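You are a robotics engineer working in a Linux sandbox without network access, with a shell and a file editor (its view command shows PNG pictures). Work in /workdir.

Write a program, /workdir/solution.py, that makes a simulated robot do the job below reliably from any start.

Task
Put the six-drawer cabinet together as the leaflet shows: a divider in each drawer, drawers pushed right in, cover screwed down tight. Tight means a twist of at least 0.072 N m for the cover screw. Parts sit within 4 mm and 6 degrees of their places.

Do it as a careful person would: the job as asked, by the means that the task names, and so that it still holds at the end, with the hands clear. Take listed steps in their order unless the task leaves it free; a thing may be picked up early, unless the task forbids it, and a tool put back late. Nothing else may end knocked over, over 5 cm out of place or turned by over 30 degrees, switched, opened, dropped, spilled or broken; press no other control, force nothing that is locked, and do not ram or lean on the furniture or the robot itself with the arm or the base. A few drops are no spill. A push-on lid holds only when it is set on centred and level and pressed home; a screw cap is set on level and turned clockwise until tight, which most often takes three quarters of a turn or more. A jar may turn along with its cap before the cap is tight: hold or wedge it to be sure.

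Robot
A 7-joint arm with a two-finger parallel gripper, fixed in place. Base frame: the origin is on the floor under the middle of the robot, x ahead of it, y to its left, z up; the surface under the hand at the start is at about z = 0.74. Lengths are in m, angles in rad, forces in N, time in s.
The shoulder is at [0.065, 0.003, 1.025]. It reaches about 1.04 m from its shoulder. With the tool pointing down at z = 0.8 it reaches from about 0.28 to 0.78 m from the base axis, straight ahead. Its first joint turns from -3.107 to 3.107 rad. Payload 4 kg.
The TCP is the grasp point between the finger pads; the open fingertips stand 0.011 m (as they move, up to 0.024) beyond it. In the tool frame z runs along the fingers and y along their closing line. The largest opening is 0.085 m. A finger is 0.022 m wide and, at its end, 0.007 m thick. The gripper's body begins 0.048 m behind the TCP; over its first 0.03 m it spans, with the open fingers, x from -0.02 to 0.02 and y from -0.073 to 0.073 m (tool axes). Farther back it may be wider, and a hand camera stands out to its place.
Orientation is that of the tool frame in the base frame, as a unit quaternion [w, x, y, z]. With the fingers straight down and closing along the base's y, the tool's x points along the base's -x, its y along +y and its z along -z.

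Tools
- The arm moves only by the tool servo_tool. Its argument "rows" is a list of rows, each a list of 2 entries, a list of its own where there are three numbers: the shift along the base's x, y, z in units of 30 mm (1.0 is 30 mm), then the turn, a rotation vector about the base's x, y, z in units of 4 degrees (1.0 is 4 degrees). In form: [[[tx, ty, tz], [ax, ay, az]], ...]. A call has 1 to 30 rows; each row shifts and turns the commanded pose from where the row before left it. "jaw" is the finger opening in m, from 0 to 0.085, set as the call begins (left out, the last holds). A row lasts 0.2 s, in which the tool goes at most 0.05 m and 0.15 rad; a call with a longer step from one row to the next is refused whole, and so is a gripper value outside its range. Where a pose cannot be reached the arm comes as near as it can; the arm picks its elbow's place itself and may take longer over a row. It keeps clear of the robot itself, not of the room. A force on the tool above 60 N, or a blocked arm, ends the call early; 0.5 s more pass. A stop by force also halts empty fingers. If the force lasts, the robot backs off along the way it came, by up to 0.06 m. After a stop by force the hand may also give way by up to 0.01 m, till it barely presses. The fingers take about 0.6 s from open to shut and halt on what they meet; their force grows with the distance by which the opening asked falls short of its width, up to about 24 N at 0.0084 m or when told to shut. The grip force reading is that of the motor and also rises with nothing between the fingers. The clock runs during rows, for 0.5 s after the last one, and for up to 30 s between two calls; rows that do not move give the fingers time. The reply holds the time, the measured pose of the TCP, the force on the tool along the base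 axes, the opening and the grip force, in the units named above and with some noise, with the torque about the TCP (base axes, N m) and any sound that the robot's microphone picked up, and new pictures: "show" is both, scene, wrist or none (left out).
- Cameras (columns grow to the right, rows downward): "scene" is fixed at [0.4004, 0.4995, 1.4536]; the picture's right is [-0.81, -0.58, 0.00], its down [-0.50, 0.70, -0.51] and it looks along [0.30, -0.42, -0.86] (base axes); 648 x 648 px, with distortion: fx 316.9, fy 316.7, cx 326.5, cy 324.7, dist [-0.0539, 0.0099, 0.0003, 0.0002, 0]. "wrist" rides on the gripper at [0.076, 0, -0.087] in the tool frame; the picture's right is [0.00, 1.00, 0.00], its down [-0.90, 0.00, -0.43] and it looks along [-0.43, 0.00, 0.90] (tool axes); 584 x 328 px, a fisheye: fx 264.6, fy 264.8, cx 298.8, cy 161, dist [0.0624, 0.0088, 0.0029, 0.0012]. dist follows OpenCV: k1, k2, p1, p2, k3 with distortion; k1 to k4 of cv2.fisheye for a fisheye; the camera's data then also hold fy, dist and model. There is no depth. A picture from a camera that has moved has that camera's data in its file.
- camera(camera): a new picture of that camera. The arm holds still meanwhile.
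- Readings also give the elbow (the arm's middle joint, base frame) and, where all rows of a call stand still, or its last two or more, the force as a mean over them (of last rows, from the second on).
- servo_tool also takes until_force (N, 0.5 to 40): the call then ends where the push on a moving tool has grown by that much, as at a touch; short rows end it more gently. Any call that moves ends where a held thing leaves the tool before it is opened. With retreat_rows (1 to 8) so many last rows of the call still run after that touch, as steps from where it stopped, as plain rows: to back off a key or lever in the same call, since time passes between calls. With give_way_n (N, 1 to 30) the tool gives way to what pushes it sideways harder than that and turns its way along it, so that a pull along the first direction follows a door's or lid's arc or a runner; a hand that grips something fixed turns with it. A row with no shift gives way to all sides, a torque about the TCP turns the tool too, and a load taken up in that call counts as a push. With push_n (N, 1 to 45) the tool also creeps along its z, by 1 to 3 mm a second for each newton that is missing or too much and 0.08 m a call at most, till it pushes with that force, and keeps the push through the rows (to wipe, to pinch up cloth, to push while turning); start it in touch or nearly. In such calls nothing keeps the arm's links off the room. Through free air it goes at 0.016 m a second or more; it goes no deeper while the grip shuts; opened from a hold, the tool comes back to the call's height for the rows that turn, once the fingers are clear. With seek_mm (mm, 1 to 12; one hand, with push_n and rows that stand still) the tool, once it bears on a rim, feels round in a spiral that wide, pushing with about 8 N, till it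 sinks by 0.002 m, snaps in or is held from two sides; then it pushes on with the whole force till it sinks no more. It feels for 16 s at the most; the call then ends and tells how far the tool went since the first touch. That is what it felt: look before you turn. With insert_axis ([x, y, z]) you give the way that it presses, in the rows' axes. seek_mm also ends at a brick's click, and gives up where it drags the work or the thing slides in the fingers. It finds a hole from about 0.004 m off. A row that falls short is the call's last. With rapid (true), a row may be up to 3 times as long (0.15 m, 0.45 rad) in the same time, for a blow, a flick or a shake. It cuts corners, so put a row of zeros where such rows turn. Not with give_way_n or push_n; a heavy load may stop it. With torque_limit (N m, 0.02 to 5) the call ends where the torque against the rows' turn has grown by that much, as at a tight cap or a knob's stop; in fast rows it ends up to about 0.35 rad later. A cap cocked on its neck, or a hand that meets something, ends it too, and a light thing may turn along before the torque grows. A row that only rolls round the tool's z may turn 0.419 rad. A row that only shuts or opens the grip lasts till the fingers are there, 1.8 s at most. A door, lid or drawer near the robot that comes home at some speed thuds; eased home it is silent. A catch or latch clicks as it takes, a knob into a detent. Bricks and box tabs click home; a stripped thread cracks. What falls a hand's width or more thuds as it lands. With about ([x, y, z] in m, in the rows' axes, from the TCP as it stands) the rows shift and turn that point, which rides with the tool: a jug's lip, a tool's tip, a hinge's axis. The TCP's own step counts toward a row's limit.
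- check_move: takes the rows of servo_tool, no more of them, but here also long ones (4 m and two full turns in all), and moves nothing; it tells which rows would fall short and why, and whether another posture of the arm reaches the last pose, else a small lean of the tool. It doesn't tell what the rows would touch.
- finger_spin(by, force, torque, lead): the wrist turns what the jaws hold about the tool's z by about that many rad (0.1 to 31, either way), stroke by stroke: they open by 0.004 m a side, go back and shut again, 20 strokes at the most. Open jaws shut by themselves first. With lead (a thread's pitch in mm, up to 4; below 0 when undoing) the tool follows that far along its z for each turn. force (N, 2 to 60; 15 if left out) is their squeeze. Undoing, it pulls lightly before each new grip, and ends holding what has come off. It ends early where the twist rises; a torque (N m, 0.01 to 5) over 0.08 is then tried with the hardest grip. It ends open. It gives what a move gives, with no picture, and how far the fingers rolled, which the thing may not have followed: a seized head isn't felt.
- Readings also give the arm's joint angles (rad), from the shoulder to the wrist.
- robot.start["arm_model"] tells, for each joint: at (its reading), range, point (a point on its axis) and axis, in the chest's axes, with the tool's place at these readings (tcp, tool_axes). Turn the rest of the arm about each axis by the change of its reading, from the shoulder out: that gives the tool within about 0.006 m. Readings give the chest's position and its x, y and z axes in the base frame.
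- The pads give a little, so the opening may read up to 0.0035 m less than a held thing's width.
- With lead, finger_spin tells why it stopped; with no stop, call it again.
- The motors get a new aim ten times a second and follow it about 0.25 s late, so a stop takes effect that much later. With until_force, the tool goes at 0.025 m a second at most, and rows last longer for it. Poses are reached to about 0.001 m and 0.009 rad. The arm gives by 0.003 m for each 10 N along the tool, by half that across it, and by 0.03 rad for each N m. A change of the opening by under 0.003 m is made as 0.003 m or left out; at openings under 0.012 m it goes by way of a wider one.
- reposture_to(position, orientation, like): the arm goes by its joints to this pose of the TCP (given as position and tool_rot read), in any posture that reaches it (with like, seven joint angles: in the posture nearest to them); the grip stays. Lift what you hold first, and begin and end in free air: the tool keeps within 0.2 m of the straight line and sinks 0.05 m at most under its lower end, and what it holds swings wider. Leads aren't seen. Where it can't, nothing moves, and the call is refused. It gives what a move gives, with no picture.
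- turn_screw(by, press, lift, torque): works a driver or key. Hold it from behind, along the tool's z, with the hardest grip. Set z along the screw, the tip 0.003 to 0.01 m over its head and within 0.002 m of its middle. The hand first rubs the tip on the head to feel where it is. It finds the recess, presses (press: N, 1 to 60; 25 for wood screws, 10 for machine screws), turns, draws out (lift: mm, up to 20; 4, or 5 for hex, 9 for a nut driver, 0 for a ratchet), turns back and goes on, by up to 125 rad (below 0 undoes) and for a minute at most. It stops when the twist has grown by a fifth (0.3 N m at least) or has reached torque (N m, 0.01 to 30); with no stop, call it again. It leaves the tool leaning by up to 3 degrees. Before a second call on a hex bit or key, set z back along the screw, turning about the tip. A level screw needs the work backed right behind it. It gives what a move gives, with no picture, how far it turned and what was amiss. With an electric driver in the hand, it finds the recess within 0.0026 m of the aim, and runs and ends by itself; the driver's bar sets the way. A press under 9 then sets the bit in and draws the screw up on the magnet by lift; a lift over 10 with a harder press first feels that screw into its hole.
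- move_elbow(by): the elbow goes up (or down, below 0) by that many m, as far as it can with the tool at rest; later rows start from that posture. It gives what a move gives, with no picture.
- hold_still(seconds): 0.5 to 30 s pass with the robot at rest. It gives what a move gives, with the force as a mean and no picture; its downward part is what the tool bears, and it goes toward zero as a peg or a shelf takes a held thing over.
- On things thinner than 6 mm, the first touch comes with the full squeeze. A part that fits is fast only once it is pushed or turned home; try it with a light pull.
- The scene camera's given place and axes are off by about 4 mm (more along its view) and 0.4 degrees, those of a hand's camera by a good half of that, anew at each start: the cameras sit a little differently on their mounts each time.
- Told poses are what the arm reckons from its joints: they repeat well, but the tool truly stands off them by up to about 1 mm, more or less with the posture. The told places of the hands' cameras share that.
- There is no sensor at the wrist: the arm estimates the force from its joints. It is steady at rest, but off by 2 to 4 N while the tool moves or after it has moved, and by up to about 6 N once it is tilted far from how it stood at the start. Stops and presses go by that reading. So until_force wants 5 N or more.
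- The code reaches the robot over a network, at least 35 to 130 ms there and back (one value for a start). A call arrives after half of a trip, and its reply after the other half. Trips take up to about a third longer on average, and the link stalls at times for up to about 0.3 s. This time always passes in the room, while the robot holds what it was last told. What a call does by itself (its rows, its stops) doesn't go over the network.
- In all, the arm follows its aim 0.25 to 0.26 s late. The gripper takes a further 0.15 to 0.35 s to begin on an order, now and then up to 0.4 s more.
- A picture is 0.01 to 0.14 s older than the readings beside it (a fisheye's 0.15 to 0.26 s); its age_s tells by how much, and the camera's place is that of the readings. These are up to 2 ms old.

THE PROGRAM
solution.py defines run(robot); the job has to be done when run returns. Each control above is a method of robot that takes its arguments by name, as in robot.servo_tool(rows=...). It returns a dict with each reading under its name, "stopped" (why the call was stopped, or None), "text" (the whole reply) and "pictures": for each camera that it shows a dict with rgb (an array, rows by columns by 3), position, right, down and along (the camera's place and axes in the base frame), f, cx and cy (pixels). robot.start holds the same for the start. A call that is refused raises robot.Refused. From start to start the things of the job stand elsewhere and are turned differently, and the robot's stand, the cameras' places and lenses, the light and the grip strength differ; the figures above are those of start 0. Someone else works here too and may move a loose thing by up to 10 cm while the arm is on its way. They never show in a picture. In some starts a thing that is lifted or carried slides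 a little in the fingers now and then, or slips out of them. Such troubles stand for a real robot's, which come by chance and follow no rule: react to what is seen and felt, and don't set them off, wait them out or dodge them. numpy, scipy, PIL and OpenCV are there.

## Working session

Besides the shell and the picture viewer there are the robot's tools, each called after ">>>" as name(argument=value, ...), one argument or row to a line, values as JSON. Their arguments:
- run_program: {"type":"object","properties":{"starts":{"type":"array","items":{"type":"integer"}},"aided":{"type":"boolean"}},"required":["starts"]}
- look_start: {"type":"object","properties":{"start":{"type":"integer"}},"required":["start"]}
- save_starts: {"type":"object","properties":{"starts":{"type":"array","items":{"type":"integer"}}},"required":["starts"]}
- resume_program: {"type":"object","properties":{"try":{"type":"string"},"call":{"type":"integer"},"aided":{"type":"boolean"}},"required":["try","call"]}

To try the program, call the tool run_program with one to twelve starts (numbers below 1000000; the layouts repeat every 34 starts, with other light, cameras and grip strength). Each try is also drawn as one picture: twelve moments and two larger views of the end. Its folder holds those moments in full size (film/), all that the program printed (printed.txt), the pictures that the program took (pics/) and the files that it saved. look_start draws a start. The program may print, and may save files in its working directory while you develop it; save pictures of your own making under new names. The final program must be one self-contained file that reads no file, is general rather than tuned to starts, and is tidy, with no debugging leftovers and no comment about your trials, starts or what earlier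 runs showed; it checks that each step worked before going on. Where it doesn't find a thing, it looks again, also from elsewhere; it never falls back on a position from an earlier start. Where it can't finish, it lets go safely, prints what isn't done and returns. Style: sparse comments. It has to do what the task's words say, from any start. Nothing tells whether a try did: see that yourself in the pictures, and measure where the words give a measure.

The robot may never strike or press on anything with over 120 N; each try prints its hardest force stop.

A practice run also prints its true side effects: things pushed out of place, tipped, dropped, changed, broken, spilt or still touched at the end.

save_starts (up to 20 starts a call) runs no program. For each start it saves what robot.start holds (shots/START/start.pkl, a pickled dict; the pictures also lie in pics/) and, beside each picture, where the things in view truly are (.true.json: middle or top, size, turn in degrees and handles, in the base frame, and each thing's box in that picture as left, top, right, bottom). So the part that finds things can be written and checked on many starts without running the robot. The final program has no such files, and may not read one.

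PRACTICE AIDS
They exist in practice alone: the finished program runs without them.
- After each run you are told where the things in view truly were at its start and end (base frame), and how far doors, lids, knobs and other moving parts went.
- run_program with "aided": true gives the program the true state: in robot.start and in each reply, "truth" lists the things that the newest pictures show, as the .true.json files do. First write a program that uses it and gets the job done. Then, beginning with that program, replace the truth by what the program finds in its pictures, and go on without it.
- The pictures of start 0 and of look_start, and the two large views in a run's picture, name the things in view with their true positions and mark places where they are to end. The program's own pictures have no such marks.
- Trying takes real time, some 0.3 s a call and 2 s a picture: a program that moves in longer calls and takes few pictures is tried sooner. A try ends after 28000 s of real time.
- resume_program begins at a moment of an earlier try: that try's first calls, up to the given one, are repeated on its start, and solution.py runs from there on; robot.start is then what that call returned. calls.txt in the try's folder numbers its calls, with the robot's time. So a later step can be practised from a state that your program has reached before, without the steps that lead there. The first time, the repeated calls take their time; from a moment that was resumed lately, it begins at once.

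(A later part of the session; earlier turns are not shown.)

```bash
cd /workdir; cat src/a_geom.py src/b_arm.py
```

```text
"""Assembles the six-drawer cabinet: parts are located by fitting box models to the wrist camera's pictures."""
import copy
import functools
import itertools

import cv2
import numpy as np
from numpy.linalg import inv
from scipy import ndimage
from scipy.spatial import cKDTree
from scipy.spatial.transform import Rotation

MM = 1e-3
DEG = np.pi / 180
UP = np.array([0.0, 0.0, 1.0])


# ---------------------------------------------------------------- poses (4 x 4 matrices)

def pose(at=(0, 0, 0), axes=None):
    T = np.eye(4)
    T[:3, 3] = at
    if axes is not None:
        T[:3, :3] = axes
    return T


def shift(x=0.0, y=0.0, z=0.0):
    return pose((x, y, z))


def turn(x=0.0, y=0.0, z=0.0):
    return pose(axes=cv2.Rodrigues(np.array([x, y, z], float))[0])


def flat(x, y, z, yaw):
    return shift(x, y, z) @ turn(z=yaw)


def apply(T, points):
    return np.asarray(points) @ T[:3, :3].T + T[:3, 3]


def rotvec(T):
    return Rotation.from_matrix(T[:3, :3]).as_rotvec()


def yaw_of(T):
    return np.arctan2(T[1, 0] - T[0, 1], T[0, 0] + T[1, 1])


def wrap(angle):
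    return (angle + np.pi) % (2 * np.pi) - np.pi


def unit(v):
    return v / np.maximum(np.linalg.norm(v, axis=-1, keepdims=True), 1e-12)


def gap(A, B):
    """Distance and angle between two poses."""
    return np.linalg.norm(A[:3, 3] - B[:3, 3]), np.linalg.norm(rotvec(inv(A) @ B))


def step_to(A, B):
    """The shift and the turn that lead from pose A to pose B, in the axes of A."""
    return np.r_[apply(inv(A), B[:3, 3]), rotvec(inv(A) @ B)]


def nudge(T, step, pivot):
    """T shifted by step[:3] and turned by step[3:], both in the axes of the pose pivot."""
    return pivot @ pose(step[:3]) @ turn(*step[3:]) @ inv(pivot) @ T


DOWN, ABOUT = turn(y=np.pi), turn(z=np.pi)
MOUNT = pose((0.0756, 0.0, -0.0868), np.array([[0, -0.90260, -0.43048], [1, 0, 0], [0, -0.43048, 0.90260]]))


# ---------------------------------------------------------------- shapes

class Shape:
    """Boxes (x0, x1, y0, y1, z0, z1) and level rings (x, y, z, radius) in mm, with points along their edges."""

    def __init__(self, boxes, rings=(), hidden=(), step=2.5):
        drawn = np.sort(np.array(boxes, float).reshape(-1, 3, 2), axis=2) * MM
        self.boxes = np.concatenate([drawn, np.sort(np.array(hidden, float).reshape(-1, 3, 2), axis=2) * MM])
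        self.low, self.high = self.boxes[:, :, 0].min(0), self.boxes[:, :, 1].max(0)
        self.centre = (self.low + self.high) / 2
        points, tangents = [], []
        for box, axis in itertools.product(drawn, range(3)):
            length = box[axis, 1] - box[axis, 0]
            if length < 4 * MM and len(drawn) > 1:
                continue
            count = max(3, int(length / step / MM) + 1)
            spots = np.linspace(0.4, 0.6, 7) if length < 4 * MM else np.linspace(0, 1, count)[1:-1]
            a, b = np.delete(np.eye(3), axis, 0)
            for i, j in itertools.product((0, 1), repeat=2):
                line = np.outer(box[axis, 0] + length * spots, np.eye(3)[axis])
                line += a * (box[:, i] @ a) + b * (box[:, j] @ b)
                filled = [inside(self.boxes, line + 5e-5 * (u * a + v * b)) for u in (-1, 1) for v in (-1, 1)]
                line = line[np.sum(filled, 0) % 2 == 1]
                points.append(line)
                tangents.append(np.tile(np.eye(3)[axis] * length, (len(line), 1)))
        for x, y, z, radius in rings:
            t = np.arange(12) * np.pi / 6
            points.append(np.c_[x + radius * np.cos(t), y + radius * np.sin(t), z + 0 * t] * MM)
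            tangents.append(np.c_[-np.sin(t), np.cos(t), 0 * t] * radius * MM)
        self.points, self.tangents = np.concatenate(points), np.concatenate(tangents)
        self.corners = np.array(list(itertools.product(*zip(self.low, self.high))))
        self.skin = np.concatenate([self.points] + [list(itertools.product(*box)) for box in self.boxes])

    def covers(self, points, margin=0.0):
        return ((points[:, :2] > self.low[:2] - margin) & (points[:, :2] < self.high[:2] + margin)).all(1)

    def apart(self, A, B):
        """How far the corners at one pose are from those at another, whichever way round."""
        return cKDTree(apply(A, self.corners)).query(apply(B, self.corners))[0].max()

    def outline(self, eye):
        """The edge points in sight of the eye, with tangents as long as the edges run straight."""
        seen = ~hides(self.boxes, eye, self.points)
        return self.points[seen], self.tangents[seen]

    def only(self, chosen):
        part = copy.copy(self)
        part.points, part.tangents = self.points[chosen], self.tangents[chosen]
        return part

    def bearing(self, shape, T):
        """The shape together with another that stands square on it."""
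        both, T = copy.copy(self), pose(T[:3, 3], np.round(T[:3, :3]))
        boxes = np.sort(apply(T, shape.boxes.transpose(0, 2, 1)).transpose(0, 2, 1), axis=2)
        both.boxes, both.points = np.concatenate([self.boxes, boxes]), np.concatenate([self.points, apply(T, shape.points)])
        both.tangents = np.concatenate([self.tangents, shape.tangents @ T[:3, :3].T])
        return both

    def marks(self):
        """The shape with only those edges that tell its front from its back."""
        return self.only(cKDTree(self.points * [-1, -1, 1]).query(self.points)[0] > 1.8 * MM)


class Turned(Shape):
    """Cylinders (radius, z0, z1 in mm) about the z axis."""

    def __init__(self, cylinders):
        super().__init__([[-0.7 * r, 0.7 * r, -0.7 * r, 0.7 * r, z0, z1] for r, z0, z1 in cylinders])
        self.cylinders = np.array(cylinders) * MM

    def outline(self, eye):
        t = np.arctan2(eye[1], eye[0]) + np.arange(24) * np.pi / 12
        out, along = np.c_[np.cos(t), np.sin(t), 0 * t], np.c_[-np.sin(t), np.cos(t), 0 * t]
        points, tangents = [], []
        for radius, z0, z1 in self.cylinders:
            for z, faced in ((z0, eye[2] < z0), (z1, eye[2] > z1)):
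                rim = np.flatnonzero((out @ eye > 0) != faced)[::1 + (radius < 3 * MM)]
                points.append(radius * out[rim] + z * UP)
                tangents.append(radius * along[rim])
            for side in out[[6, 18]]:
                points.append(radius * side + np.arange(z0 + MM, z1 - MM / 2, MM)[:, None] * UP)
                tangents.append(np.tile((z1 - z0) * UP, (len(points[-1]), 1)))
        points, tangents = np.concatenate(points), np.concatenate(tangents)
        seen = ~hides(self.boxes, eye, points) & ~hides(self.boxes, 2 * points.mean(0) - eye, points)
        return points[seen], tangents[seen]


class Lines:
    """Straight edges (two ends in mm) and their mirror images in y, never hidden."""

    def __init__(self, ends):
        ends = np.concatenate([ends, np.array(ends) * [1, -1, 1]]) * MM
        self.points = np.concatenate([np.linspace(a, b, 6) for a, b in ends])
        self.tangents = np.repeat(ends[:, 1] - ends[:, 0], 6, 0)

    def outline(self, eye):
        return self.points, self.tangents


def inside(boxes, points, margin=0.0):
    p = points[:, None, :]
    return ((p > boxes[:, :, 0] - margin) & (p < boxes[:, :, 1] + margin)).all(2).any(1)


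def hides(boxes, eye, points):
    """Which points the boxes hide from the eye."""
    hidden = np.zeros(len(points), bool)
    tried = hides(np.c_[boxes.min((0, 2)), boxes.max((0, 2))][None], eye, points) if len(boxes) > 1 else ~hidden
    ray = points[tried] - eye
    ray[ray == 0] = 1e-12
    end, slope = 1 - 3e-4 / np.linalg.norm(ray, axis=1), (1 / ray).T.copy()
    for box in boxes + [2e-5, -2e-5] - eye[:, None] if len(ray) else ():
        a, b = box[:, :1] * slope, box[:, 1:] * slope
        enter, leave = np.minimum(a, b).max(0), np.maximum(a, b).min(0)
        hidden[tried] |= (enter < leave) & (leave > 0) & (enter < end)
    return hidden


def mirrored(items, axes='x'):
    """Boxes together with their mirror images."""
    items = [list(item) for item in items]
    for axis in axes:
        k = 2 * 'xy'.index(axis)
        items += [item[:k] + [-item[k + 1], -item[k]] + item[k + 2:] for item in items]
    return items


# ---------------------------------------------------------------- the arm

class Kinematics:
    def __init__(self, start):
        model, chest = start['arm_model'], np.array(start['chest axes'], float).T
        self.range = np.array(model['range'])
        self.points = np.array(model['point']) @ chest.T + start['chest position']
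        self.axes = unit(np.array(model['axis']) @ chest.T)
        self.tool = pose(chest @ model['tcp'] + start['chest position'], chest @ np.array(model['tool_axes']).T)
        self.shoulder = np.r_[self.points[0, :2], self.points[1, 2]]
        self.hand = np.linalg.norm(self.tool[:3, 3] - self.points[5])
        self.span = np.linalg.norm(self.points[[3, 5]] - [self.shoulder, self.points[3]], axis=1).sum()

    def polar(self, p):
        d = p[:2] - self.shoulder[:2]
        return np.hypot(*d), np.arctan2(d[1], d[0])

    def spare(self, T):
        """How much farther the arm could stretch at this pose."""
        return self.span - np.linalg.norm(T[:3, 3] - self.hand * T[:3, 2] - self.shoulder)

    def joints(self, T):
        """Joint angles for a pose, with the elbow up."""
        wrist = T[:3, 3] - self.hand * T[:3, 2]
        radius, bearing = self.polar(wrist)
        upper = np.linalg.norm(self.points[3] - self.shoulder)
        fore = self.span - upper
        d = min(np.linalg.norm(wrist - self.shoulder), self.span - 1e-4)
        elbow = np.arccos(np.clip((d * d - upper ** 2 - fore ** 2) / (2 * upper * fore), -1, 1))
        lift = np.arctan2(radius, wrist[2] - self.shoulder[2])
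        lift -= np.arctan2(fore * np.sin(elbow), upper + fore * np.cos(elbow))
        R = inv(turn(z=bearing) @ turn(y=lift + elbow)) @ T @ turn(z=np.pi)
        return np.array([bearing, lift, 0, elbow, -np.arctan2(R[1, 2], R[0, 2]),
                         np.arccos(np.clip(R[2, 2], -1, 1)), -np.arctan2(R[2, 1], -R[2, 0])])

    def winding(self, T):
        """How far the tool is turned about its own axis, counted on beyond a half turn."""
        q = self.joints(T)
        back = np.pi * np.round(q[4] / np.pi) * (q[5] < 0.5)
        return q[0] + (q[4] - back) * np.cos(q[5]) + wrap(q[6] + back)

    def strain(self, T):
        """Grows from zero as a pose nears the arm's limits; over 1 it is hardly within reach."""
        q = self.joints(T)
        margin = np.minimum(q - self.range[:, 0], self.range[:, 1] - q)
        return max(0, 1 - (self.spare(T) - 0.008) / 0.03, 1 - margin[[1, 3, 5]].min() / 0.25, 1.1 - margin[6] / 0.6,
                   1.5 - q[5] / 0.35, (abs(q[4]) - 1.4) / 0.6)


def lean_and_yaw(T):
    """A tool's orientation as a yaw from DOWN and a lean that follows it."""
    axis = np.cross(-UP, T[:3, 2])
    lean = unit(axis) * np.arctan2(np.linalg.norm(axis), -T[2, 2])
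    return lean, yaw_of(turn(*-lean) @ T @ DOWN)


def tool_pose(at, yaw, lean=(0, 0, 0)):
    return pose(at) @ turn(*lean) @ turn(z=yaw) @ DOWN


class Arm:
    def __init__(self, robot):
        self.robot, self.kin, self.path = robot, Kinematics(robot.start), []
        self.note(robot.start)

    def note(self, reply, aim=None, free=False):
        """Takes in a reply. Rows go on from the commanded pose, which the measured one scatters about."""
        w, x, y, z = reply['tool_rot']
        self.tool = pose(reply['position'], Rotation.from_quat([x, y, z, w]).as_matrix())
        if aim is None or reply['stopped'] or gap(aim, self.tool)[0] > 6 * MM or gap(aim, self.tool)[1] > 3 * DEG:
            self.aim, self.readings = self.tool, 1
        elif not free:
            self.aim = aim
        else:
            self.readings = min(self.readings + 1, 6)
            self.aim = nudge(aim, step_to(aim, self.tool) / self.readings, aim)
        self.joints, self.force = np.array(reply['joint angles']), np.array(reply['force'])
        self.width, self.stopped, self.reply = reply['width'], reply['stopped'], reply
        return reply

    def between(self, A, B, pace, spin):
        """Poses on the way from A to B; the wrist turns the way that its last joint allows."""
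        (lean_a, yaw_a), (lean_b, yaw_b) = lean_and_yaw(A), lean_and_yaw(B)
        sweep = wrap(yaw_b - yaw_a)
        if abs(sweep) > 0.3:
            needed = self.kin.winding(B) - self.kin.winding(A)
            if gap(A, self.aim)[1] < DEG:
                needed -= 2 * np.pi * np.round((self.joints[6] - self.kin.joints(A)[6]) / (2 * np.pi))
            sweep = needed + wrap(sweep - needed)
        count = int(max(np.linalg.norm(B[:3, 3] - A[:3, 3]) / pace,
                        np.hypot(sweep, np.linalg.norm(lean_b - lean_a)) / spin)) + 1
        return [tool_pose(A[:3, 3] + t * (B[:3, 3] - A[:3, 3]), yaw_a + t * sweep, lean_a + t * (lean_b - lean_a))
                for t in np.arange(1, count + 1) / count]

    def move(self, *goals, pace=0.04, spin=0.11, rest=0, show='none', **options):
        """Goes through the poses in straight lines; False if the arm was stopped on the way."""
        path = [self.aim]
        for goal in goals:
            path += self.between(path[-1], goal, pace, spin)
        self.path = path = path + path[-1:] * rest
        rows = [[((B[:3, 3] - A[:3, 3]) / 0.03).tolist(), (rotvec(B @ inv(A)) / (4 * DEG)).tolist()]
                for A, B in zip(path, path[1:])]
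        for i in range(0, len(rows), 30):
            reply = self.robot.servo_tool(rows=rows[i:i + 30], show=show if i + 30 >= len(rows) else 'none', **options)
            end = path[min(i + 30, len(rows))]
            self.note(reply, end, bool(goals) and 'until_force' not in options)
            if not self.stopped and (gap(end, self.tool)[0] > 8 * MM or gap(end, self.tool)[1] > 4 * DEG):
                self.stopped = 'it fell short'
            if self.stopped:
                return False
        return True

    def way_back(self):
        """The last few poses that the tool has passed, the latest first."""
        passed = np.argmin([np.dot(gap(T, self.tool), (1, 0.2)) for T in self.path])
        return self.path[max(0, passed - 4):passed][::-1]

    def settle(self, goal, points, tolerance):
        """The joints move in small jumps: eases the pose on till points that ride with the tool stand near their aims."""
        for _ in range(10):
            if np.linalg.norm((apply(goal, points) - apply(self.tool, points))[:, :2], axis=1).max() < tolerance:
                break
            self.move(nudge(self.aim, 0.3 * step_to(self.tool, goal), self.aim))

    def reposture(self, T):
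        x, y, z, w = Rotation.from_matrix(T[:3, :3]).as_quat().tolist()
        self.note(self.robot.reposture_to(position=T[:3, 3].tolist(), orientation=[w, x, y, z],
                                          like=self.kin.joints(T).tolist()))

    def open(self, width, show='none'):
        return self.note(self.robot.servo_tool(rows=[[[0, 0, 0], [0, 0, 0]]], jaw=float(width), show=show), self.aim)

    def within_reach(self, T):
        """The pose, drawn toward the shoulder as far as the arm needs."""
        while self.kin.polar(T[:3, 3])[0] > 0.2 and (self.kin.spare(T) < 0.012
                                                     or self.kin.joints(T)[5] > self.kin.range[5, 1] - 0.08):
            T = pose(0.004 * unit((self.kin.shoulder - T[:3, 3]) * [1, 1, 0])) @ T
        return T

    def route(self, goal, rise):
        """Poses that lead up, round the shoulder and over to the goal; rise tells how far a pose is too low."""
        def raised(T):
            return self.within_reach(shift(z=max(0, rise(T))) @ T)

        above = [raised(self.aim), raised(goal)]
        (radius_a, bearing_a), (radius_b, bearing_b) = (self.kin.polar(T[:3, 3]) for T in above)
        steps = self.between(*above, 0.03, 0.1)
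        for i, T in enumerate(steps[:-1], 1):
            t = i / len(steps)
            radius = radius_a + t * (radius_b - radius_a)
            radius -= max(0, radius - 0.55) * min(1, abs(bearing_b - bearing_a) / 0.6) * np.sin(np.pi * t)
            bearing = bearing_a + t * (bearing_b - bearing_a)
            T[:2, 3] = self.kin.shoulder[:2] + radius * np.array([np.cos(bearing), np.sin(bearing)])
        return above[:1] + [raised(T) for T in steps] + [goal]
```

```bash
cd /workdir; cat src/c_parts.py src/e_map.py
```

```text
# ---------------------------------------------------------------- the parts (mm, origin at the middle of the foot)

BAYS = (-0.057, 0.0, 0.057)
DRAWER_HOME = -0.0003
SLIGHT = range(-20, 21, 10)
SLOTS = [(i - 2.5) * 34 for i in range(6)]
LANDS = [-102.6] + [y + side for y in SLOTS for side in (-2.2, 2.2)] + [102.6]

FRAME = Shape([[-100, 100, -57.8, 57.8, 4, 15.6]]
              + mirrored([[87.9, 100, -57.8, 57.8, 15.6, 88], [84.25, 87.9, -54.5, 48.5, 15.6, 49.8],
                          [27.2, 29.9, -53.75, 48.3, 15.6, 49.8]])
              + mirrored([[84.25, 87.9, 54.5, 57.8, 15.6, 88]], 'xy'),
              rings=[(x, 0, 88, 2.67) for x in (-94, 94)], hidden=mirrored([[92, 96, 38, 42, 88, 92]], 'xy'))
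COVER = Shape([[-100, 100, -58, 58, 2, 7]], rings=[(x, y, 7, 2.65) for x in (-94, 94) for y in (-40, 0, 40)],
              hidden=[[-52, 52, -6, 6, 7, 44], [-80, 80, -45, 45, 0, 2]])
SHELF = Shape([[-87, 87, -51, 51, 0, 3.5]] + mirrored([[27.2, 29.9, -51, 51, 3.5, 36.8], [84.4, 87, -51, 51, 3.5, 36.8]]))
PANEL = Shape([[-87, 87, -1.8, 1.8, 0, 71]], step=5)
STAND = Shape([[-70, 70, -19.8, 19.8, 0, 5]] + mirrored([[-70, 70, 2.2, 19.8, 5, 20]], 'y'))
DRAWER = Shape([[-26, 26, -50, 50, 0, 3.3], [-11, 11, -63, -50, 4, 13.5]] + mirrored([[23.4, 26, -50, 50, 3.3, 32]])
               + mirrored([[-23.4, 23.4, 47.4, 50, 3.3, 32]], 'y'), hidden=mirrored([[20.5, 23.4, 2, 4.5, 3.3, 30]], 'xy'))
DIVIDER = Shape([[-22.5, 22.5, -1.5, 1.5, 0, 27]], step=3)
RACK = Shape([[-29.8, 29.8, -102.6, 102.6, 0, 5], [-29.8, 29.8, 102.6, 145, 0, 12.9]]
             + [[-29.8, 29.8, a, b, 5, 13.6] for a, b in zip(LANDS[::2], LANDS[1::2])])
SCREW = Turned([(2.1, 0, 13.5), (4.15, 13.5, 17.5)])
HEAD = Turned([(4.15, 0, 0)])
PADS = Lines([[(-10.9, 42.6, -22), (-10.9, 42.6, 5)], [(-6, 42.6, 11), (6, 42.6, 11)], [(11, 45.5, 7.3), (11, 48, 7.3)],
              [(11, 44.1, -22), (11, 44.1, 5)], [(11, 49.2, -22), (11, 49.2, 5)], [(11, 45.5, -26.4), (11, 48, -26.4)]])


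def fingertip(width):
    """How far the fingertips stand beyond the TCP."""
    return 0.0242 - 0.05715 * (1 - np.sqrt(1 - (width / 0.1143 - 0.087) ** 2))


def finger_boxes(width):
    half, tip = width * 500, fingertip(width) / MM
    boxes = mirrored([[-11.5, 11.5, half - 0.5, half + 8, tip - 38, tip + 0.5],
                      [-14, 14, half + 2, half + 17, tip - 48, tip - 22],
                      [-20, 20, 0.6 * half, half + 30, -48, tip - 42]], 'y') + [[-22, 22, -73, 73, -80, -48]]
    return np.array(boxes).reshape(-1, 3, 2) * MM


@functools.cache
def hand(width):
    """Boxes round the fingers, the gripper's body, the camera and the wrist, and points all over them."""
    rear = np.array([[-42, 42, -48, 48, -170, -85], [42, 102, -40, 40, -130, -78], [-42, 42, -42, 42, -350, -190]])
    boxes = np.concatenate([finger_boxes(width), rear.reshape(-1, 3, 2) * MM])
    spots = [[np.linspace(a, b, 2 + int((b - a) / (0.007 - 0.12 * min(0, box[2, 1])))) for a, b in box] for box in boxes]
    return boxes, np.concatenate([list(itertools.product(*axes)) for axes in spots])


def contacts(shape, T, width, margins):
    """For each margin, how many points of a shape and of the hand, at pose T in its frame, are that near the other."""
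    boxes, points = hand(width)
    points = apply(T, points)
    points = points[inside(np.c_[shape.low, shape.high][None], points, 0.015)]
    edges = apply(inv(T), shape.skin) if len(points) else points
    return np.array([inside(shape.boxes, points, margin).sum() + inside(boxes, edges, margin).sum() for margin in margins])


class Grip:
    """A pinch: the fingertips' pose in a part's frame, the thickness there, and what speaks against it."""

    def __init__(self, tip, width, cost, sort=None):
        self.width, self.opening, self.cost, self.sort = width, min(width + 0.015, 0.085), cost, sort
        self.pose = tip @ shift(z=-fingertip(width))

    def suits(self, place, floor):
        """Whether the hand comes from above and clears the floor when the part has this pose."""
        T = place @ self.pose
        return T[2, 2] < -0.4 and (hand(self.width)[1] @ T[2, :3]).min() + T[2, 3] > floor - 0.7 * MM


def grips(at, yaws, thick, leans=(0,)):
    """Pinches from above with the fingertips at a point (mm), leaning about the closing line."""
    return [Grip(flat(*np.array(at) * MM, yaw * DEG) @ turn(y=lean * DEG) @ DOWN, thick * MM, abs(lean) / 25)
            for yaw in yaws for lean in leans]


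def off_middle(z, thick, offset):
    """Pinches on a long part, moved toward one end so that the camera has that end in sight."""
    return [grips((side * offset(lean), 0, z), [90 + side * 90], thick, [lean])[0] for side in (-1, 1) for lean in SLIGHT]


def screw_pinches():
    """Grips on a lying screw, across it or aslant. A leaning pad's edge has to pass under the middle of what it meets."""
    head, tip = apply(LYING, [(0, 0, 0.0155), (0, 0, 0)])
    found = []
    for heading, lean, inset in itertools.product(range(0, 360, 15), (0, 8, 15, 22, 30, 38), np.array([3, 5, 8, 11]) * MM):
        frame, slope = flat(*head[:2], 0.0003, heading * DEG), np.tan(lean * DEG)
        along, aside, _ = apply(inv(frame), tip)
        if inset * slope < 0.0024 and (abs(aside) < MM or (inset + along) * slope < 0.0012):
            pad = inv(LYING) @ frame @ shift(-inset, 0.4 * aside) @ turn(y=-lean * DEG) @ shift(0.011) @ DOWN
            cost = lean / 80 + 15 * abs(aside) + 0.001 / inset
            found += [Grip(pad @ turn(z=back * np.pi), 0.0085 + 0.6 * abs(aside), cost, (heading, back)) for back in (0, 1)]
    return found


@functools.cache
def pinches(kind):
    """Grips from all round across each of a kind's bars: deep, shallow, or with the tips flush with a far face."""
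    if kind.shape is SCREW:
        return screw_pinches()
    found = []
    for bar, (axis, box) in enumerate(kind.bars):
        box = np.reshape(box, (3, 2)) * MM
        across, *plane = np.roll(np.eye(3), -'xyz'.index(axis), 0)
        half, plane = np.ptp(box, axis=1) / 2, np.array(plane)
        face = np.array(list(itertools.product(np.arange(-29, 30, 2) / 30, repeat=2))) @ (plane * half)
        for angle in range(0, 360, 15):
            z = np.array([np.cos(angle * DEG), np.sin(angle * DEG)]) @ plane
            x = np.cross(across, z)
            for side in np.linspace(-1, 1, 11) * max((face @ x).max(), 0.018):
                strip = face[np.abs(face @ x - side) < 0.0105] @ z
                if not len(strip):
                    continue
                flush = [(abs(n) @ half - 0.0003 - side * (n @ x) - 0.011 * abs(n @ x)) / (n @ z)
                         for n in np.r_[plane, -plane] if n @ z > 0.3]
                for depth in {round(min(d, strip.min() + 0.016), 4) for d in flush + [1, strip.min() + 0.007]}:
                    area = np.sum(strip < depth) * np.prod(plane @ half) / (15 * MM) ** 2
                    tip = pose(box.mean(1) + side * x + depth * z, np.c_[x, across, z])
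                    lever = np.linalg.norm(plane @ (tip[:3, 3] - kind.shape.centre))
                    for back in (0, 1) if area > 3 else ():
                        cost = 1.2 / np.sqrt(area) + kind.heft * lever
                        found.append(Grip(tip @ turn(z=back * np.pi), 2 * half @ across, cost, (bar, angle, back)))
    return [grip for grip in found
            if not any(contacts(kind.shape, grip.pose, width, [0]) for width in (grip.opening, grip.width + 0.0015))]


def resting(shape, *turns, sunk=0.0):
    """The shape after each of these turns (degrees about x and y), on the level z = 0 with its centre over the origin."""
    turns = [turn(x * DEG, y * DEG) for x, y in turns]
    return [shift(*-apply(R, shape.centre)[:2], -apply(R, shape.corners)[:, 2].min() - sunk) @ R for R in turns]


class Kind:
    """What a part looks like from above, how it is held to fit it, where else it can be pinched, and how it can rest.

    The stances come in ranks, the proper one first; those that are sunk stand in a slot of the holder.
    """

    def __init__(self, shape, colour, levels=(), holds=(), bars=(), stances=None, even=True, holder=None, heft=6):
        self.shape, self.colour, self.levels, self.grips, self.bars = shape, colour, levels, holds, bars
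        self.even, self.holder, self.heft = even, holder, heft
        self.foot = shape.boxes[0] if shape is DRAWER else np.c_[shape.low, shape.high]
        self.stances = stances or [[np.eye(4)]]


def drawer_kind(colour):
    bars = [('x', [-26, 26, -50, 50, 0, 32]), ('z', [-26, 26, -50, 50, 0, 32]), ('x', [-11, 11, -63, -50, 4, 13.5])]
    bars += [('x', wall) for wall in mirrored([[23.4, 26, -50, 50, 0, 32]])]
    bars += [('y', wall) for wall in mirrored([[-26, 26, 47.4, 50, 0, 32]], 'y')]
    return Kind(DRAWER, colour, (0.003, 0.028), grips((0, -48.7, 18), (0, 180), 2.6), bars,
                [[np.eye(4)], resting(DRAWER, (0, 90), (0, -90), (-90, 0)), resting(DRAWER, (180, 0))], even=False)


LYING = shift(-0.0087, 0, 0.0021) @ turn(y=81 * DEG)
KINDS = {
    'frame': Kind(FRAME, 'teal', (0.015, 0.045), bars=[('x', [-29.9, 29.9, -40, 40, 15.6, 49.8])], even=False, heft=40),
    'cover': Kind(COVER, 'teal', (0.005,), off_middle(26, 12, lambda lean: 8 - 0.4 * lean),
                  [('y', [-50, 50, -6, 6, 20, 44]), ('z', [-100, 100, -58, 58, 2, 7])], heft=15),
    'blue drawer': drawer_kind('blue'),
    'yellow drawer': drawer_kind('yellow'),
    'rack': Kind(RACK, 'wood', (0.003, 0.015), even=False),
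    'stand': Kind(STAND, 'wood', (0.003, 0.015)),
    'shelf': Kind(SHELF, 'grey', (0.003, 0.015), grips((0, 0, 15), (90, 270), 59.8, SLIGHT),
                  [('x', [a, b, -51, 51, 0, 36.8])
                   for a, b in ((-29.9, 29.9), (27.2, 29.9), (-29.9, -27.2), (84.4, 87), (-87, -84.4))],
                  [[np.eye(4)], resting(SHELF, (90, 0), (-90, 0)), resting(SHELF, (180, 0))], heft=12),
    'back panel': Kind(PANEL, 'wood', (), off_middle(48, 3.6, lambda lean: max(0, 22 + 2.1 * lean)),
                       [(axis, [-87, 87, -1.8, 1.8, 0, 71]) for axis in 'yz'],
                       [resting(PANEL, (0, 0), (180, 0), sunk=0.014), resting(PANEL, (0, 90), (0, -90), sunk=0.014),
                        resting(PANEL, (90, 0), (-90, 0))], holder='stand', heft=12),
    'divider': Kind(DIVIDER, 'grey', (), grips((0, 0, 13), (0, 180), 3),
                    [(axis, [-22.5, 22.5, -1.5, 1.5, 0, 27]) for axis in 'xyz'],
                    [resting(DIVIDER, (0, 0), (180, 0), sunk=0.0055), resting(DIVIDER, (90, 0), (-90, 0))], holder='rack'),
    # A lying screw is taken by its head between the pads' corners, which leaves its tip free.
    'screw': Kind(SCREW, 'grey', (), grips((0, 0, 12.5), range(0, 360, 30), 8.5) + grips((-6.7, 0, 10.6), [0], 8.5, [-18]),
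                  stances=[[LYING]]),
}
SEATS = {'stand': [shift(z=0.005)], 'rack': [shift(0, y * MM, 0.005) for y in SLOTS]}
TOPS = {'stand': 0.02, 'rack': 0.0136, 'cover': 0.007}


class Part:
    def __init__(self, name, place=np.eye(4), base=None):
        self.name, self.kind, self.shape, self.pose = name, KINDS[name], KINDS[name].shape, place
        self.base, self.load = None, []
        self.fallen, self.misses, self.tries = False, 0, []
        self.rest_on(base)

    def move_to(self, place):
        for part in self.load:
            part.move_to(place @ inv(self.pose) @ part.pose)
        self.pose = place

    def rest_on(self, base):
        if self.base:
            self.base.load.remove(self)
        self.base = base
        if base:
            base.load.append(self)

    def root(self):
        return self.base.root() if self.base else self

    def family(self):
        return [self] + [part for rider in self.load for part in rider.family()]

    def whole(self):
        shape = self.shape
        for part in self.family()[1:]:
            if part.shape is not SCREW:
                shape = shape.bearing(part.shape, inv(self.pose) @ part.pose)
        return shape

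    @property
    def fitted(self):
        return self.base is not None and self.base.name not in SEATS

    @property
    def centre(self):
        return apply(self.pose, self.shape.centre)


# ---------------------------------------------------------------- the table seen from above

CELL = 0.004
GRID = np.stack(np.meshgrid(np.arange(0, 1.15, CELL), np.arange(-0.75, 0.85, CELL), indexing='ij'), -1)


def cells_at(z):
    return np.c_[GRID.reshape(-1, 2), np.full(GRID[..., 0].size, z)]


def cells_under(points):
    cells = np.clip(np.rint((points[:, :2] - GRID[0, 0]) / CELL).astype(int), 0, np.array(GRID.shape[:2]) - 1)
    return cells[:, 0], cells[:, 1]


def footprint(shape, T, margin=0.0):
    """The cells under a shape, and within the margin of it."""
    corners = apply(T, shape.corners + margin * np.sign(shape.corners - shape.centre))
    hull = cv2.convexHull(np.int32(16 * (corners[:, :2] - GRID[0, 0]) / CELL)[:, ::-1].copy())
    return cv2.fillConvexPoly(np.zeros(GRID.shape[:2], np.uint8), hull, 1, shift=4) > 0


class Plan:
    """The colours that a set of pictures shows on levels above the table."""

    def __init__(self, views, height, table):
        self.views, self.height, self.table, self.levels = views, height, table, {}

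    def level(self, z):
        if z not in self.levels:
            points = cells_at(self.height + z)
            labels = [np.where(view.shows(points), view.colours(points, self.table), -1) for view in self.views]
            self.levels[z] = np.array(labels, np.int8).reshape(-1, *GRID.shape[:2])
        return self.levels[z]

    def share(self, colours, heights):
        """Per cell, the share of the pictures that show one of the colours; zero where none looks."""
        labels = np.concatenate([self.level(z) for z in heights])
        return np.isin(labels, [COLOURS.index(c) for c in colours]).sum(0) / np.maximum((labels >= 0).sum(0), 1)

    def top(self):
        """The cells of the table top with what stands on it: the oblong that shows most table, drawn out to the back."""
        worth = (1.5 * self.share(['table'], [0]) - 0.5) * (self.level(0) >= 0).any(0)
        grid, options = np.stack(np.mgrid[0:1.2:0.012, -0.9:0.9:0.012], -1), []
        for yaw in np.arange(-60, 61, 1.5) * DEG:
            R = turn(z=yaw)[:2, :2]
            sums = ndimage.map_coordinates(worth, ((grid @ R.T - GRID[0, 0]) / CELL).T, order=1).T.cumsum(0).cumsum(1)
            near, far = np.triu_indices(len(sums), 20)
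            bands = sums[far] - sums[near]
            gains = bands - np.minimum.accumulate(bands, axis=1)
            band, left = np.unravel_index(gains.argmax(), gains.shape)
            options.append((gains.max(), R, grid[near[band], bands[band, :left + 1].argmin()], grid[far[band], left]))
        _, R, low, high = max(options, key=lambda option: option[0])
        return ((GRID @ R > low) & (GRID @ R < high + [0.15, 0.012])).all(2)

    def bare_round(self, shape, T):
        """The share of the cells round a standing shape where the table shows."""
        return np.mean(self.share(['table'], [0])[footprint(shape, T, 0.014) & ~footprint(shape, T, 0.004)] > 0.2)

    def clutter(self, parts):
        """Points over covered table that no picture sees past, to the table or to one of the parts."""
        bare = np.any([self.share(['table'], [0]) > 0.3] + [footprint(part.shape, part.pose, 0.004) for part in parts], 0)
        space = np.stack([cells_at(self.height + z).reshape(*bare.shape, 3)[::2, ::2]
                          for z in np.arange(0.012, 0.25, 0.012)])
        solid, sights = np.tile((self.top & ~bare)[::2, ::2], (len(space), 1, 1)), np.zeros(space.shape[:3], int)
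        for view in self.views:
            points = space[solid]
            shown = view.shows(points)
            past = shown & (view.colours(points, self.table) == 0)
            for part in parts:
                box, eye = np.c_[part.shape.low - 0.005, part.shape.high + 0.005], view.camera[:3, 3]
                ray = np.flatnonzero(shown & ~past)
                past[ray] = hides(box[None], apply(inv(part.pose), eye), apply(inv(part.pose), 9 * points[ray] - 8 * eye))
            sights[solid] += shown
            solid[solid.copy()] = ~past
        lumps = ndimage.label(solid & (sights > 1))[0]
        return cKDTree(space[(lumps > 0) & np.isin(lumps, lumps[0])])

    def oblongs(self, colours, heights, size, count):
        """The poses (up to a half turn) of the patches most like an oblong of this size and colour."""
        fill = np.float32(np.clip((self.share(colours, heights) - 0.35) / 0.5, 0, 1))
        xy = np.stack(np.meshgrid(*[np.arange(-40, 41) * CELL] * 2, indexing='ij'), -1)
        yaws, scores = np.arange(0, 180, 4) * DEG, []
        for yaw in yaws:
            out = (np.abs(xy @ turn(z=yaw)[:2, :2]) - np.array(size) / 2).max(2)
            inner, outer = np.clip(0.5 - out / CELL, 0, 1), np.clip(3.5 - out / CELL, 0, 1)
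            rim = outer - inner
            scores.append(cv2.filter2D(fill, -1, np.float32(inner / inner.sum() - 0.8 * rim / rim.sum())))
        best, which, found = np.max(scores, 0) * self.top, np.argmax(scores, 0), []
        while len(found) < count and best.max() > 0.25:
            cell = np.unravel_index(best.argmax(), best.shape)
            found.append(flat(*GRID[cell], self.height, yaws[which[cell]]))
            local = (GRID - GRID[cell]) @ found[-1][:2, :2]
            best[(np.abs(local) < np.array(size) / 2 + 0.4 * min(size)).all(2)] = 0
        return found

    def strays(self, part, parts, fixtures, area):
        """Spots in the area where the part's colour shows beside the known parts, the likeliest first."""
        cells = np.argwhere((self.top & area)[::2, ::2])
        heights = self.height + np.arange(0.002, 0.14, 0.006)
        points = np.concatenate([np.c_[GRID[2 * cells[:, 0], 2 * cells[:, 1]], np.full(len(cells), z)] for z in heights])
        marks = np.maximum(evidence(self.views, points, part.kind.colour, self.table, parts) - 0.15, 0)
        marks[marks > 0] *= np.where(fixtures.query(points[marks > 0], distance_upper_bound=0.02)[0] < 1, 0.02, 1)
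        field = np.zeros(GRID[::2, ::2].shape[:2] + heights.shape)
        field[cells[:, 0], cells[:, 1]] = marks.reshape(len(heights), -1).T
        field = ndimage.gaussian_filter(field, np.linalg.norm(part.shape.high - part.shape.centre) / 0.022, mode='constant')
        peaks = np.argwhere((field == ndimage.maximum_filter(field, 5)) & (field > 0.002))
        spots = np.c_[GRID[2 * peaks[:, 0], 2 * peaks[:, 1]], heights[peaks[:, 2]]]
        return spots[np.argsort(-field[tuple(peaks.T)] / (0.02 + np.sum((spots - part.centre)[:, :2] ** 2, 1)))]

    def specks(self, colour, z, left_out):
        """Small spots on a plain ground of this colour and level, each after its clarity."""
        points, total, count = cells_at(self.height + z + 0.003), 0, 0
        for view in self.views:
            ground, odd = view.ground(17)
            odd = cv2.GaussianBlur(np.minimum(odd, 0.7), (0, 0), 1.5)
            plain = view.shows(points) & (ground.colours(points, self.table) == COLOURS.index(colour))
            plain = plain.reshape(left_out.shape)
            pixels = np.float32(view.project(points)).reshape(GRID.shape)
            total, count = total + plain / (cv2.remap(odd, pixels, None, cv2.INTER_LINEAR) + 0.02) ** 2, count + plain
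        odd = np.where(left_out, 0.08, np.where(count > 1, np.sqrt(count / (total + 1e-6)), 0.7))
        ring = np.abs(np.hypot(*np.mgrid[-5:6, -5:6]) - 4.7) < 0.6
        clarity = (odd / ndimage.percentile_filter(odd, 75, footprint=ring)) * (count > 1) * self.top * ~left_out
        cells = np.argwhere((clarity == ndimage.maximum_filter(clarity, 5)) & (clarity > 1.8))
        return [(clarity[i, j], np.r_[GRID[i, j], self.height + z]) for i, j in cells]
```

```bash
cd /workdir; sed -n 1,340p src/f_cell.py
```

```text
# ---------------------------------------------------------------- looking, taking and putting

class Mishap(Exception):
    """A step did not go as meant."""


class Slid(Mishap):
    """A part is not held as planned, but nothing else is amiss."""


def handful(ways, count, *ranks):
    """The cheapest ways whose grips suit a stance of each rank: so many, no two of one sort, or else all."""
    sorts = {}
    for way in sorted(ways, key=lambda way: way[0]):
        sort = way[1].sort if count else way[1]
        if sort not in sorts and all(any(way[1].suits(stance, 0) for stance in stances) for stances in ranks):
            sorts[sort] = way
    return list(sorts.values())[:count]


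class Bench:
    """The arm with its camera, and what is known of the things on the table."""

    def __init__(self, robot):
        self.robot, self.arm = robot, Arm(robot)
        self.mount, self.height = MOUNT, 0.74
        self.tone, self.plan, self.room, self.clutter, self.fixtures = None, None, None, None, None
        self.offsets = itertools.cycle((0, 9, -9))
        self.frame, rack, stand = Part('frame'), Part('rack'), Part('stand')
        self.kit = [self.frame, Part('cover')] + [Part(colour + ' drawer') for colour in ('blue', 'yellow') for _ in BAYS]
        self.kit += [rack, stand, Part('shelf'), Part('back panel', shift(z=0.005), stand)]
        self.kit += [Part('divider', shift(0, y * MM, 0.005), rack) for y in SLOTS]
        self.parts, self.worked = [], np.zeros((0, 1, 2), np.int32)
        self.held, self.hold, self.grip, self.span, self.origin = None, None, None, None, None

    def named(self, name):
        return [part for part in self.parts if part.name == name]

    def near(self, part):
        return [other for other in self.parts if other is not part and np.linalg.norm(other.centre - part.centre) < 0.3]

    def move(self, *goals, **options):
        arrived = self.arm.move(*goals, **options)
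        part = self.held
        if part:
            part.move_to(self.arm.tool @ self.hold)
            if self.arm.width < 0.4 * self.span:
                self.held = None
                self.lose(part, 'has slipped out')
        return arrived

    def lose(self, part, why):
        part.rest_on(None)
        part.fallen = True
        raise Mishap('the %s %s' % (part.name, why))

    def go(self, *goals, **options):
        if not self.move(*goals, **options):
            why = self.arm.stopped
            self.move(*self.arm.way_back(), pace=0.02)
            raise Mishap('the arm was stopped: %s' % why)

    def look(self, *goals, **options):
        self.go(*goals, rest=2, show='wrist', **options)
        return self.view()

    def view(self):
        return View(self.arm.reply, self.mount)

    def route(self, goal):
        """A way over everything on the table; a held part goes no higher than that needs."""
        if not self.held:
            return self.arm.route(goal, lambda T: self.height + 0.22 - T[2, 3])
        points = np.r_[hand(self.grip.width)[1][::5], apply(self.hold, self.held.shape.points[::5])]
        top = max(apply(part.pose, part.shape.corners)[:, 2].max() for part in self.parts if part is not self.held)

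        def rise(T):
            need = max(top, self.height + 0.09) + 0.022 - apply(T, points)[:, 2].min()
            while self.clutter.query(apply(shift(z=max(0, need)) @ T, points), distance_upper_bound=0.02)[0].min() < 1:
                need = max(0, need) + 0.02
            return need

        return self.arm.route(goal, rise)

    def camera_at(self, at, yaw, pitch):
        R = turn(z=yaw) @ turn(y=pitch * DEG) @ DOWN
        return self.arm.within_reach(pose(at - R[:3, :3] @ MOUNT[:3, 3]) @ R)

    def eye_on(self, point, distance, swing=0, pitch=20, above=-8):
        """A tool pose that shows a point so many degrees above the picture's middle, swung from the easiest side."""
        yaw = np.pi + self.arm.kin.polar(point)[1] + swing * DEG
        along = (turn(z=yaw) @ turn(y=(pitch + above) * DEG) @ DOWN @ MOUNT)[:3, 2]
        T = self.camera_at(point - distance * along, yaw, pitch)
        return T if pitch <= 0 or self.arm.kin.strain(T) < 0.9 else self.eye_on(point, distance, swing, pitch - 5, above)

    def scan(self):
        """Pictures of the whole table from high up, each time from other places."""
        views, offset = [], next(self.offsets)
        for bearing, radius, pitch in [(-35, 0.54, 30), (-10, 0.58, 35), (15, 0.58, 35), (38, 0.6, 37), (60, 0.54, 28),
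                                       (65, 0.38, 16), (35, 0.48, 22), (20, 0.36, 15), (0, 0.48, 22), (-25, 0.38, 16)]:
            bearing = (bearing + offset) * DEG
            at = np.r_[self.arm.kin.shoulder[:2] + radius * np.array([np.cos(bearing), np.sin(bearing)]), self.height + 0.4]
            goal = self.camera_at(at, np.pi + bearing, pitch)
            if not views:
                self.straighten(goal)
            views.append(self.look(goal, jaw=0.085))
        if self.tone is None:
            self.tone = table_tone(views)
        self.plan = Plan(views, self.height, self.tone)

    def straighten(self, goal):
        """Goes to a high pose and brings the elbow up there."""
        if self.arm.tool[2, 3] < self.height + 0.28:
            self.go(*self.route(goal))
        if np.abs(self.arm.joints - self.arm.kin.joints(self.arm.tool))[[0, 2]].max() > 0.5:
            self.arm.reposture(goal)

    def spot(self, shape, T, doubt):
        """Fits a standing shape to the pictures of the plan that show most of it; gives its pose and a score."""
        corners = apply(T, shape.corners)
        views = sorted(self.plan.views, key=lambda view: (-view.shows(corners, self.parts).sum(), gap(view.camera, T)[0]))
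        T, share, _ = fit(shape, T, views[:4], doubt, others=self.parts)
        return T, share * min(1, 0.3 + self.plan.bare_round(shape, T))

    def find(self, part):
        """Looks in the plan for a part, with what it bears: first where it was, then wherever its colours show."""
        kind, shape = part.kind, part.whole()
        size, middle = kind.foot[:2, 1] - kind.foot[:2, 0], kind.foot[:2].mean(1)
        T, score = self.spot(shape, part.pose, slack(5, 5, 0, rz=3)) if part.pose[2, 3] else (None, 0)
        if score < 0.42:
            for place in self.plan.oblongs({rider.kind.colour for rider in part.family()}, kind.levels, size, 6):
                if any(other.shape.covers(apply(inv(other.pose), place[None, :3, 3]))[0] for other in self.parts):
                    continue
                for along, half in itertools.product((0, -0.022, 0.022), [np.eye(4)] + [ABOUT] * (kind.shape is RACK)):
                    if score < 0.52 or half is ABOUT and not along:
                        guess = place @ half @ shift(*np.eye(2)[size.argmax()] * along - middle)
                        T, score = max((T, score), self.spot(shape, guess, slack(14, 14, 0, rz=8)), key=lambda r: r[1])
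                if score > 0.52:
                    break
            if score > 0.3 and kind.shape in (FRAME, DRAWER) and facing(shape, T, self.plan.views, self.parts) < 0:
                T = T @ ABOUT
        if score > 0.33:
            part.move_to(T)
            self.parts += part.family()
        return score

    def examine(self, part, spot, far_views=()):
        """Looks closely for a part that may lie anyhow near a spot; tells whether it is there."""
        self.parts = [other for other in self.parts if other not in part.family()]
        views = self.eyes_on(spot, 0.13 + np.linalg.norm(part.shape.high - part.shape.low) * 0.8, 4)
        T, merit = locate(part, views, list(far_views), spot, self.height, self.tone, self.parts)
        if merit < 0.5:
            return False
        centre = pose(apply(T, part.shape.centre))
        level = nudge(T, np.r_[0, 0, 0, np.cross(T[:3, :3] @ np.round(T[2, :3]), UP)], centre)
        level = shift(z=self.height - apply(level, part.shape.corners)[:, 2].min()) @ level
        part.fallen = True
        if np.abs(T[2, :3]).max() > 0.98 and np.abs(apply(level - T, part.shape.corners)).max() < 2 * MM:
            T = fit(part.shape, level, views, slack(1.5, 1.5, 0, rz=2), centre, self.parts)[0]
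            part.fallen = bool(part.kind.holder) or T[2, 2] < 0.9
        for holder in self.named(part.kind.holder):
            along = apply(inv(holder.pose), centre[:3, 3])[0]
            for seat in (holder.pose @ shift(along) @ seat for seat in SEATS[holder.name]):
                if abs(along) < 0.02 and part.shape.apart(seat, T) < 0.004:
                    T, part.fallen = seat, False
                    part.rest_on(holder)
        part.move_to(T)
        self.parts += part.family()
        return True

    def hunt(self, part):
        self.parts = [other for other in self.parts if other not in part.family()]
        self.clutter = self.plan.clutter(self.parts)
        spots = list(self.plan.strays(part, self.parts, self.fixtures or cKDTree([UP]), self.workplace(0.14))[:3])
        if part.fallen:
            spots.insert(1, np.r_[part.centre[:2], self.height + 0.03])
        return any(self.examine(part, spot, self.plan.views) for spot in spots)

    def workplace(self, margin):
        """The cells within the margin of the area where parts have stood."""
        for part in self.parts:
            corners = (apply(part.pose, part.shape.corners)[:, :2] - GRID[0, 0]) / CELL
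            self.worked = cv2.convexHull(np.concatenate([self.worked, np.int32(corners[:, None, ::-1])]))
        if not len(self.worked):
            raise Mishap('no part is to be seen')
        outside = cv2.fillConvexPoly(np.ones(GRID.shape[:2], np.uint8), self.worked, 0)
        return cv2.distanceTransform(outside, cv2.DIST_L2, 5) < margin / CELL

    def survey(self):
        """Locates all parts anew, and calibrates the camera on them whenever the frame has a new place."""
        self.scan()
        fallen = [part for part in self.kit if part.fallen]
        standing = [part for part in self.kit if not part.base and not part.fallen]
        self.parts = [part for part in self.parts if part.root() not in fallen]
        fallen = [part for part in fallen if self.hunt(part)]
        before, self.parts = self.frame.pose, [part for root in fallen for part in root.family()]
        for part in standing:
            self.find(part)
        if self.frame in self.parts and gap(before, self.frame.pose)[0] > 0.01:
            close = [self.look(*self.route(self.eye_on(self.frame.centre, 0.27, swing, pitch)))
                     for swing, pitch in ((-110, 10), (-40, 25), (40, 25), (110, 10))]
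            self.mount, self.height = calibrate(self.plan.views + close, self.parts, self.mount, self.height)
            for part in self.parts:
                if part.shape in (FRAME, DRAWER) and part in standing:
                    views = close if part is self.frame else close + self.plan.views
                    if facing(part.whole(), part.pose, views, self.near(part)) < 0:
                        part.move_to(part.pose @ ABOUT)
            self.plan = Plan(self.plan.views, self.height, self.tone)
            for part in standing:
                if part not in self.parts:
                    self.find(part)
        self.room = ndimage.binary_dilation(self.plan.top, iterations=10) & self.workplace(0.25) | self.workplace(0.1)
        self.room |= np.linalg.norm(GRID - self.arm.kin.shoulder[:2], axis=2) < 0.4
        for part in standing:
            if part not in self.parts and part.kind.grips:
                self.hunt(part)
        self.clutter = self.plan.clutter(self.parts)
        self.fixtures = self.fixtures or self.clutter

    def clash(self, T, width, part=None):
        """How much the hand at this pose would run into parts other than this one, or into space not seen to be free."""
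        points = apply(T, hand(width)[1])
        hits, close = sum((contacts(other.shape, inv(other.pose) @ T, width, (-0.8 * MM, 2.5 * MM)) for other in self.parts
                           if other is not part and np.linalg.norm(other.centre - T[:3, 3]) < 0.4), np.zeros(2))
        hits += np.sum((points[:, 2] < self.height - MM) | ~self.room[cells_under(points)])
        unknown = np.sum(self.clutter.query(points, distance_upper_bound=0.012)[0] < 1)
        return (3 * (hits > 0) + 0.05 * hits + 0.5 * (close > 0) + min(0.02 * close, 0.5)
                + 0.7 * (unknown > 0) + 0.02 * unknown)

    def strain(self, T):
        return max(self.arm.kin.strain(T), self.arm.kin.strain(shift(z=0.06) @ T))

    def roll(self, T):
        return abs(self.arm.kin.joints(T)[6])

    def eyes_on(self, point, distance, count=2):
        """Clear pictures of a point from different sides, as near as there is room."""
        options, chosen = [], []
        for far, swing, pitch in itertools.product((0, 0.04, 0.08, 0.13), range(-135, 136, 45), (-35, -12, 10)):
            T = self.eye_on(point, distance + far, swing, pitch, 9)
            eye = apply(T, self.mount[:3, 3])
            hidden = any(hides(part.shape.boxes, apply(inv(part.pose), eye), apply(inv(part.pose), [point + 0.005 * UP]))[0]
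                         for part in self.parts if part.shape is not SCREW)
            clash = self.clash(shift(z=-0.015) @ T, 0.05)
            cost = 10 * far + 2 * self.arm.kin.strain(T) ** 2 + 2 * hidden + 2 * clash
            if self.arm.kin.strain(T) < 1 and clash < 3:
                options.append((cost + abs(pitch) / 80, unit(eye - point), T))
        if not options:
            raise Mishap('there is no room to look closely')
        while len(chosen) < count:
            chosen.append(min(options, key=lambda option: option[0]
                              - 3 * min([np.linalg.norm(option[1] - other[1]) for other in chosen], default=0)))
        tour = sorted((option[2] for option in chosen), key=self.arm.kin.winding)
        return [self.look(*self.route(T), jaw=0.05) for T in tour]

    def ways_to(self, part, seats):
        """The grips that can bring a part to one of its seats, as (cost, grip, seat)."""
        ways = []
        for grip in part.kind.grips:
            costs = []
            for seat in seats:
                end = seat @ grip.pose
                if part.shape is SCREW:
                    extra = self.clash(end, grip.opening, part)
                else:
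                    # From over a side wall the camera would not see into the cabinet.
                    extra = 0.5 * (abs(apply(inv(self.frame.pose) @ end, MOUNT[:3, 3])[0]) > 0.1)
                if self.strain(end) <= 1:
                    costs.append((self.strain(end) + extra + grip.cost + 0.05 * self.roll(end), grip, seat))
            ways += sorted(costs, key=lambda way: way[0])[:1]
        return ways

    def choose(self, part, place, ways):
        """The cheapest of the ways for a part that has this pose."""
        options = []
        for cost, grip, end in ways:
            start = place @ grip.pose
            if grip.suits(place, self.height) and self.strain(start) <= 1:
                options.append((cost + self.strain(start) + 0.05 * self.roll(start), grip, end))
        best = np.inf, None, None
        for cost, grip, end in sorted(options, key=lambda option: option[0]):
            if cost < best[0]:
                start = place @ grip.pose
                cost += max(self.clash(T, grip.opening, part)
                            for T in (start, start @ shift(z=-0.055), shift(z=0.05) @ start))
                best = min(best, (cost, grip, end), key=lambda option: option[0])
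        return best

    def measure(self, part, view, doubt):
        """Fits a standing part to a picture, first as one with all that it is joined to."""
        root = part.root()
        others = [other for other in self.near(root) if other.root() is not root]
        if root.shape is SCREW and not view.shows(root.centre[None], others)[0]:
            return
        if root.shape is SCREW and abs(root.pose[2, 2]) < 0.5 and doubt[0] > 2 * MM:
            doubt = slack(1.5, 1.5, 0, rz=3)
            spot = np.r_[root.centre[:2], root.pose[2, 3] - LYING[2, 3]]
            guesses = root.pose, lying_screw([view], spot, self.tone, others)[0]
            root.move_to(max(guesses, key=lambda T: fit(SCREW, T, [view], doubt, pose(apply(T, SCREW.centre)), others)[1]))
        T, share, count = fit(root.whole(), root.pose, [view], doubt, pose(root.centre), others)
        if share < 0.35 or count < 12:
            root.misses += 1
            if root.misses % 2 == 0 and (root.kind.grips or root.shape is STAND and root.load):
                self.lose((root.load or [root])[0], 'is not where it was')
            raise Mishap('the %s is not where it was' % root.name)
        root.move_to(T)
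        if root.load:
            self.refine(part, view, slack(1, 1, 0, rz=0.7))

    def refine(self, part, view, doubt):
        T, share, count = fit(part.shape, part.pose, [view], doubt, others=self.near(part))
        if share > 0.4 and count > 15:
            part.move_to(T)
        return share

    def measure_held(self, view, ends=True):
        part, grip = self.held, self.grip
        pivot, edge_on = view.tool @ shift(z=fingertip(grip.width) - 0.008), part.kind.holder and grip.width < 0.004
        if grip.sort and (edge_on or part.shape is SCREW):
            return
        T, others = view.tool @ self.hold, self.near(part)
        if edge_on:
            T, share, count = fit(part.shape, T, [view], slack(0, 1, 0, 0.3, 0, 0.8), pivot, others)
        elif part.shape is SCREW:
            close, wide = (fit(SCREW, T, [view], slack(x, 0.7, 0.5, 1.5, 3), pivot, others) for x in (1.5, 5))
            T, share, count = wide if wide[1] > close[1] + 0.15 else close
        else:
            T, share, count = fit_held(part.shape, T, view, pivot, others)
        if share < 0.3 and count > 12:
            raise Mishap('the %s is not in the hand as meant' % part.name)
        if edge_on and ends and abs(plate_end(part, T, view, self.tone)) > 2 * MM:
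            raise Slid('the %s has slid in the fingers' % part.name)
        self.hold = inv(view.tool) @ T
        part.move_to(T)

    def sight(self, part, grip):
        """Goes over a part and makes sure of its pose from there."""
        aside = 0.03 if part.kind.holder and part.base else 0
```

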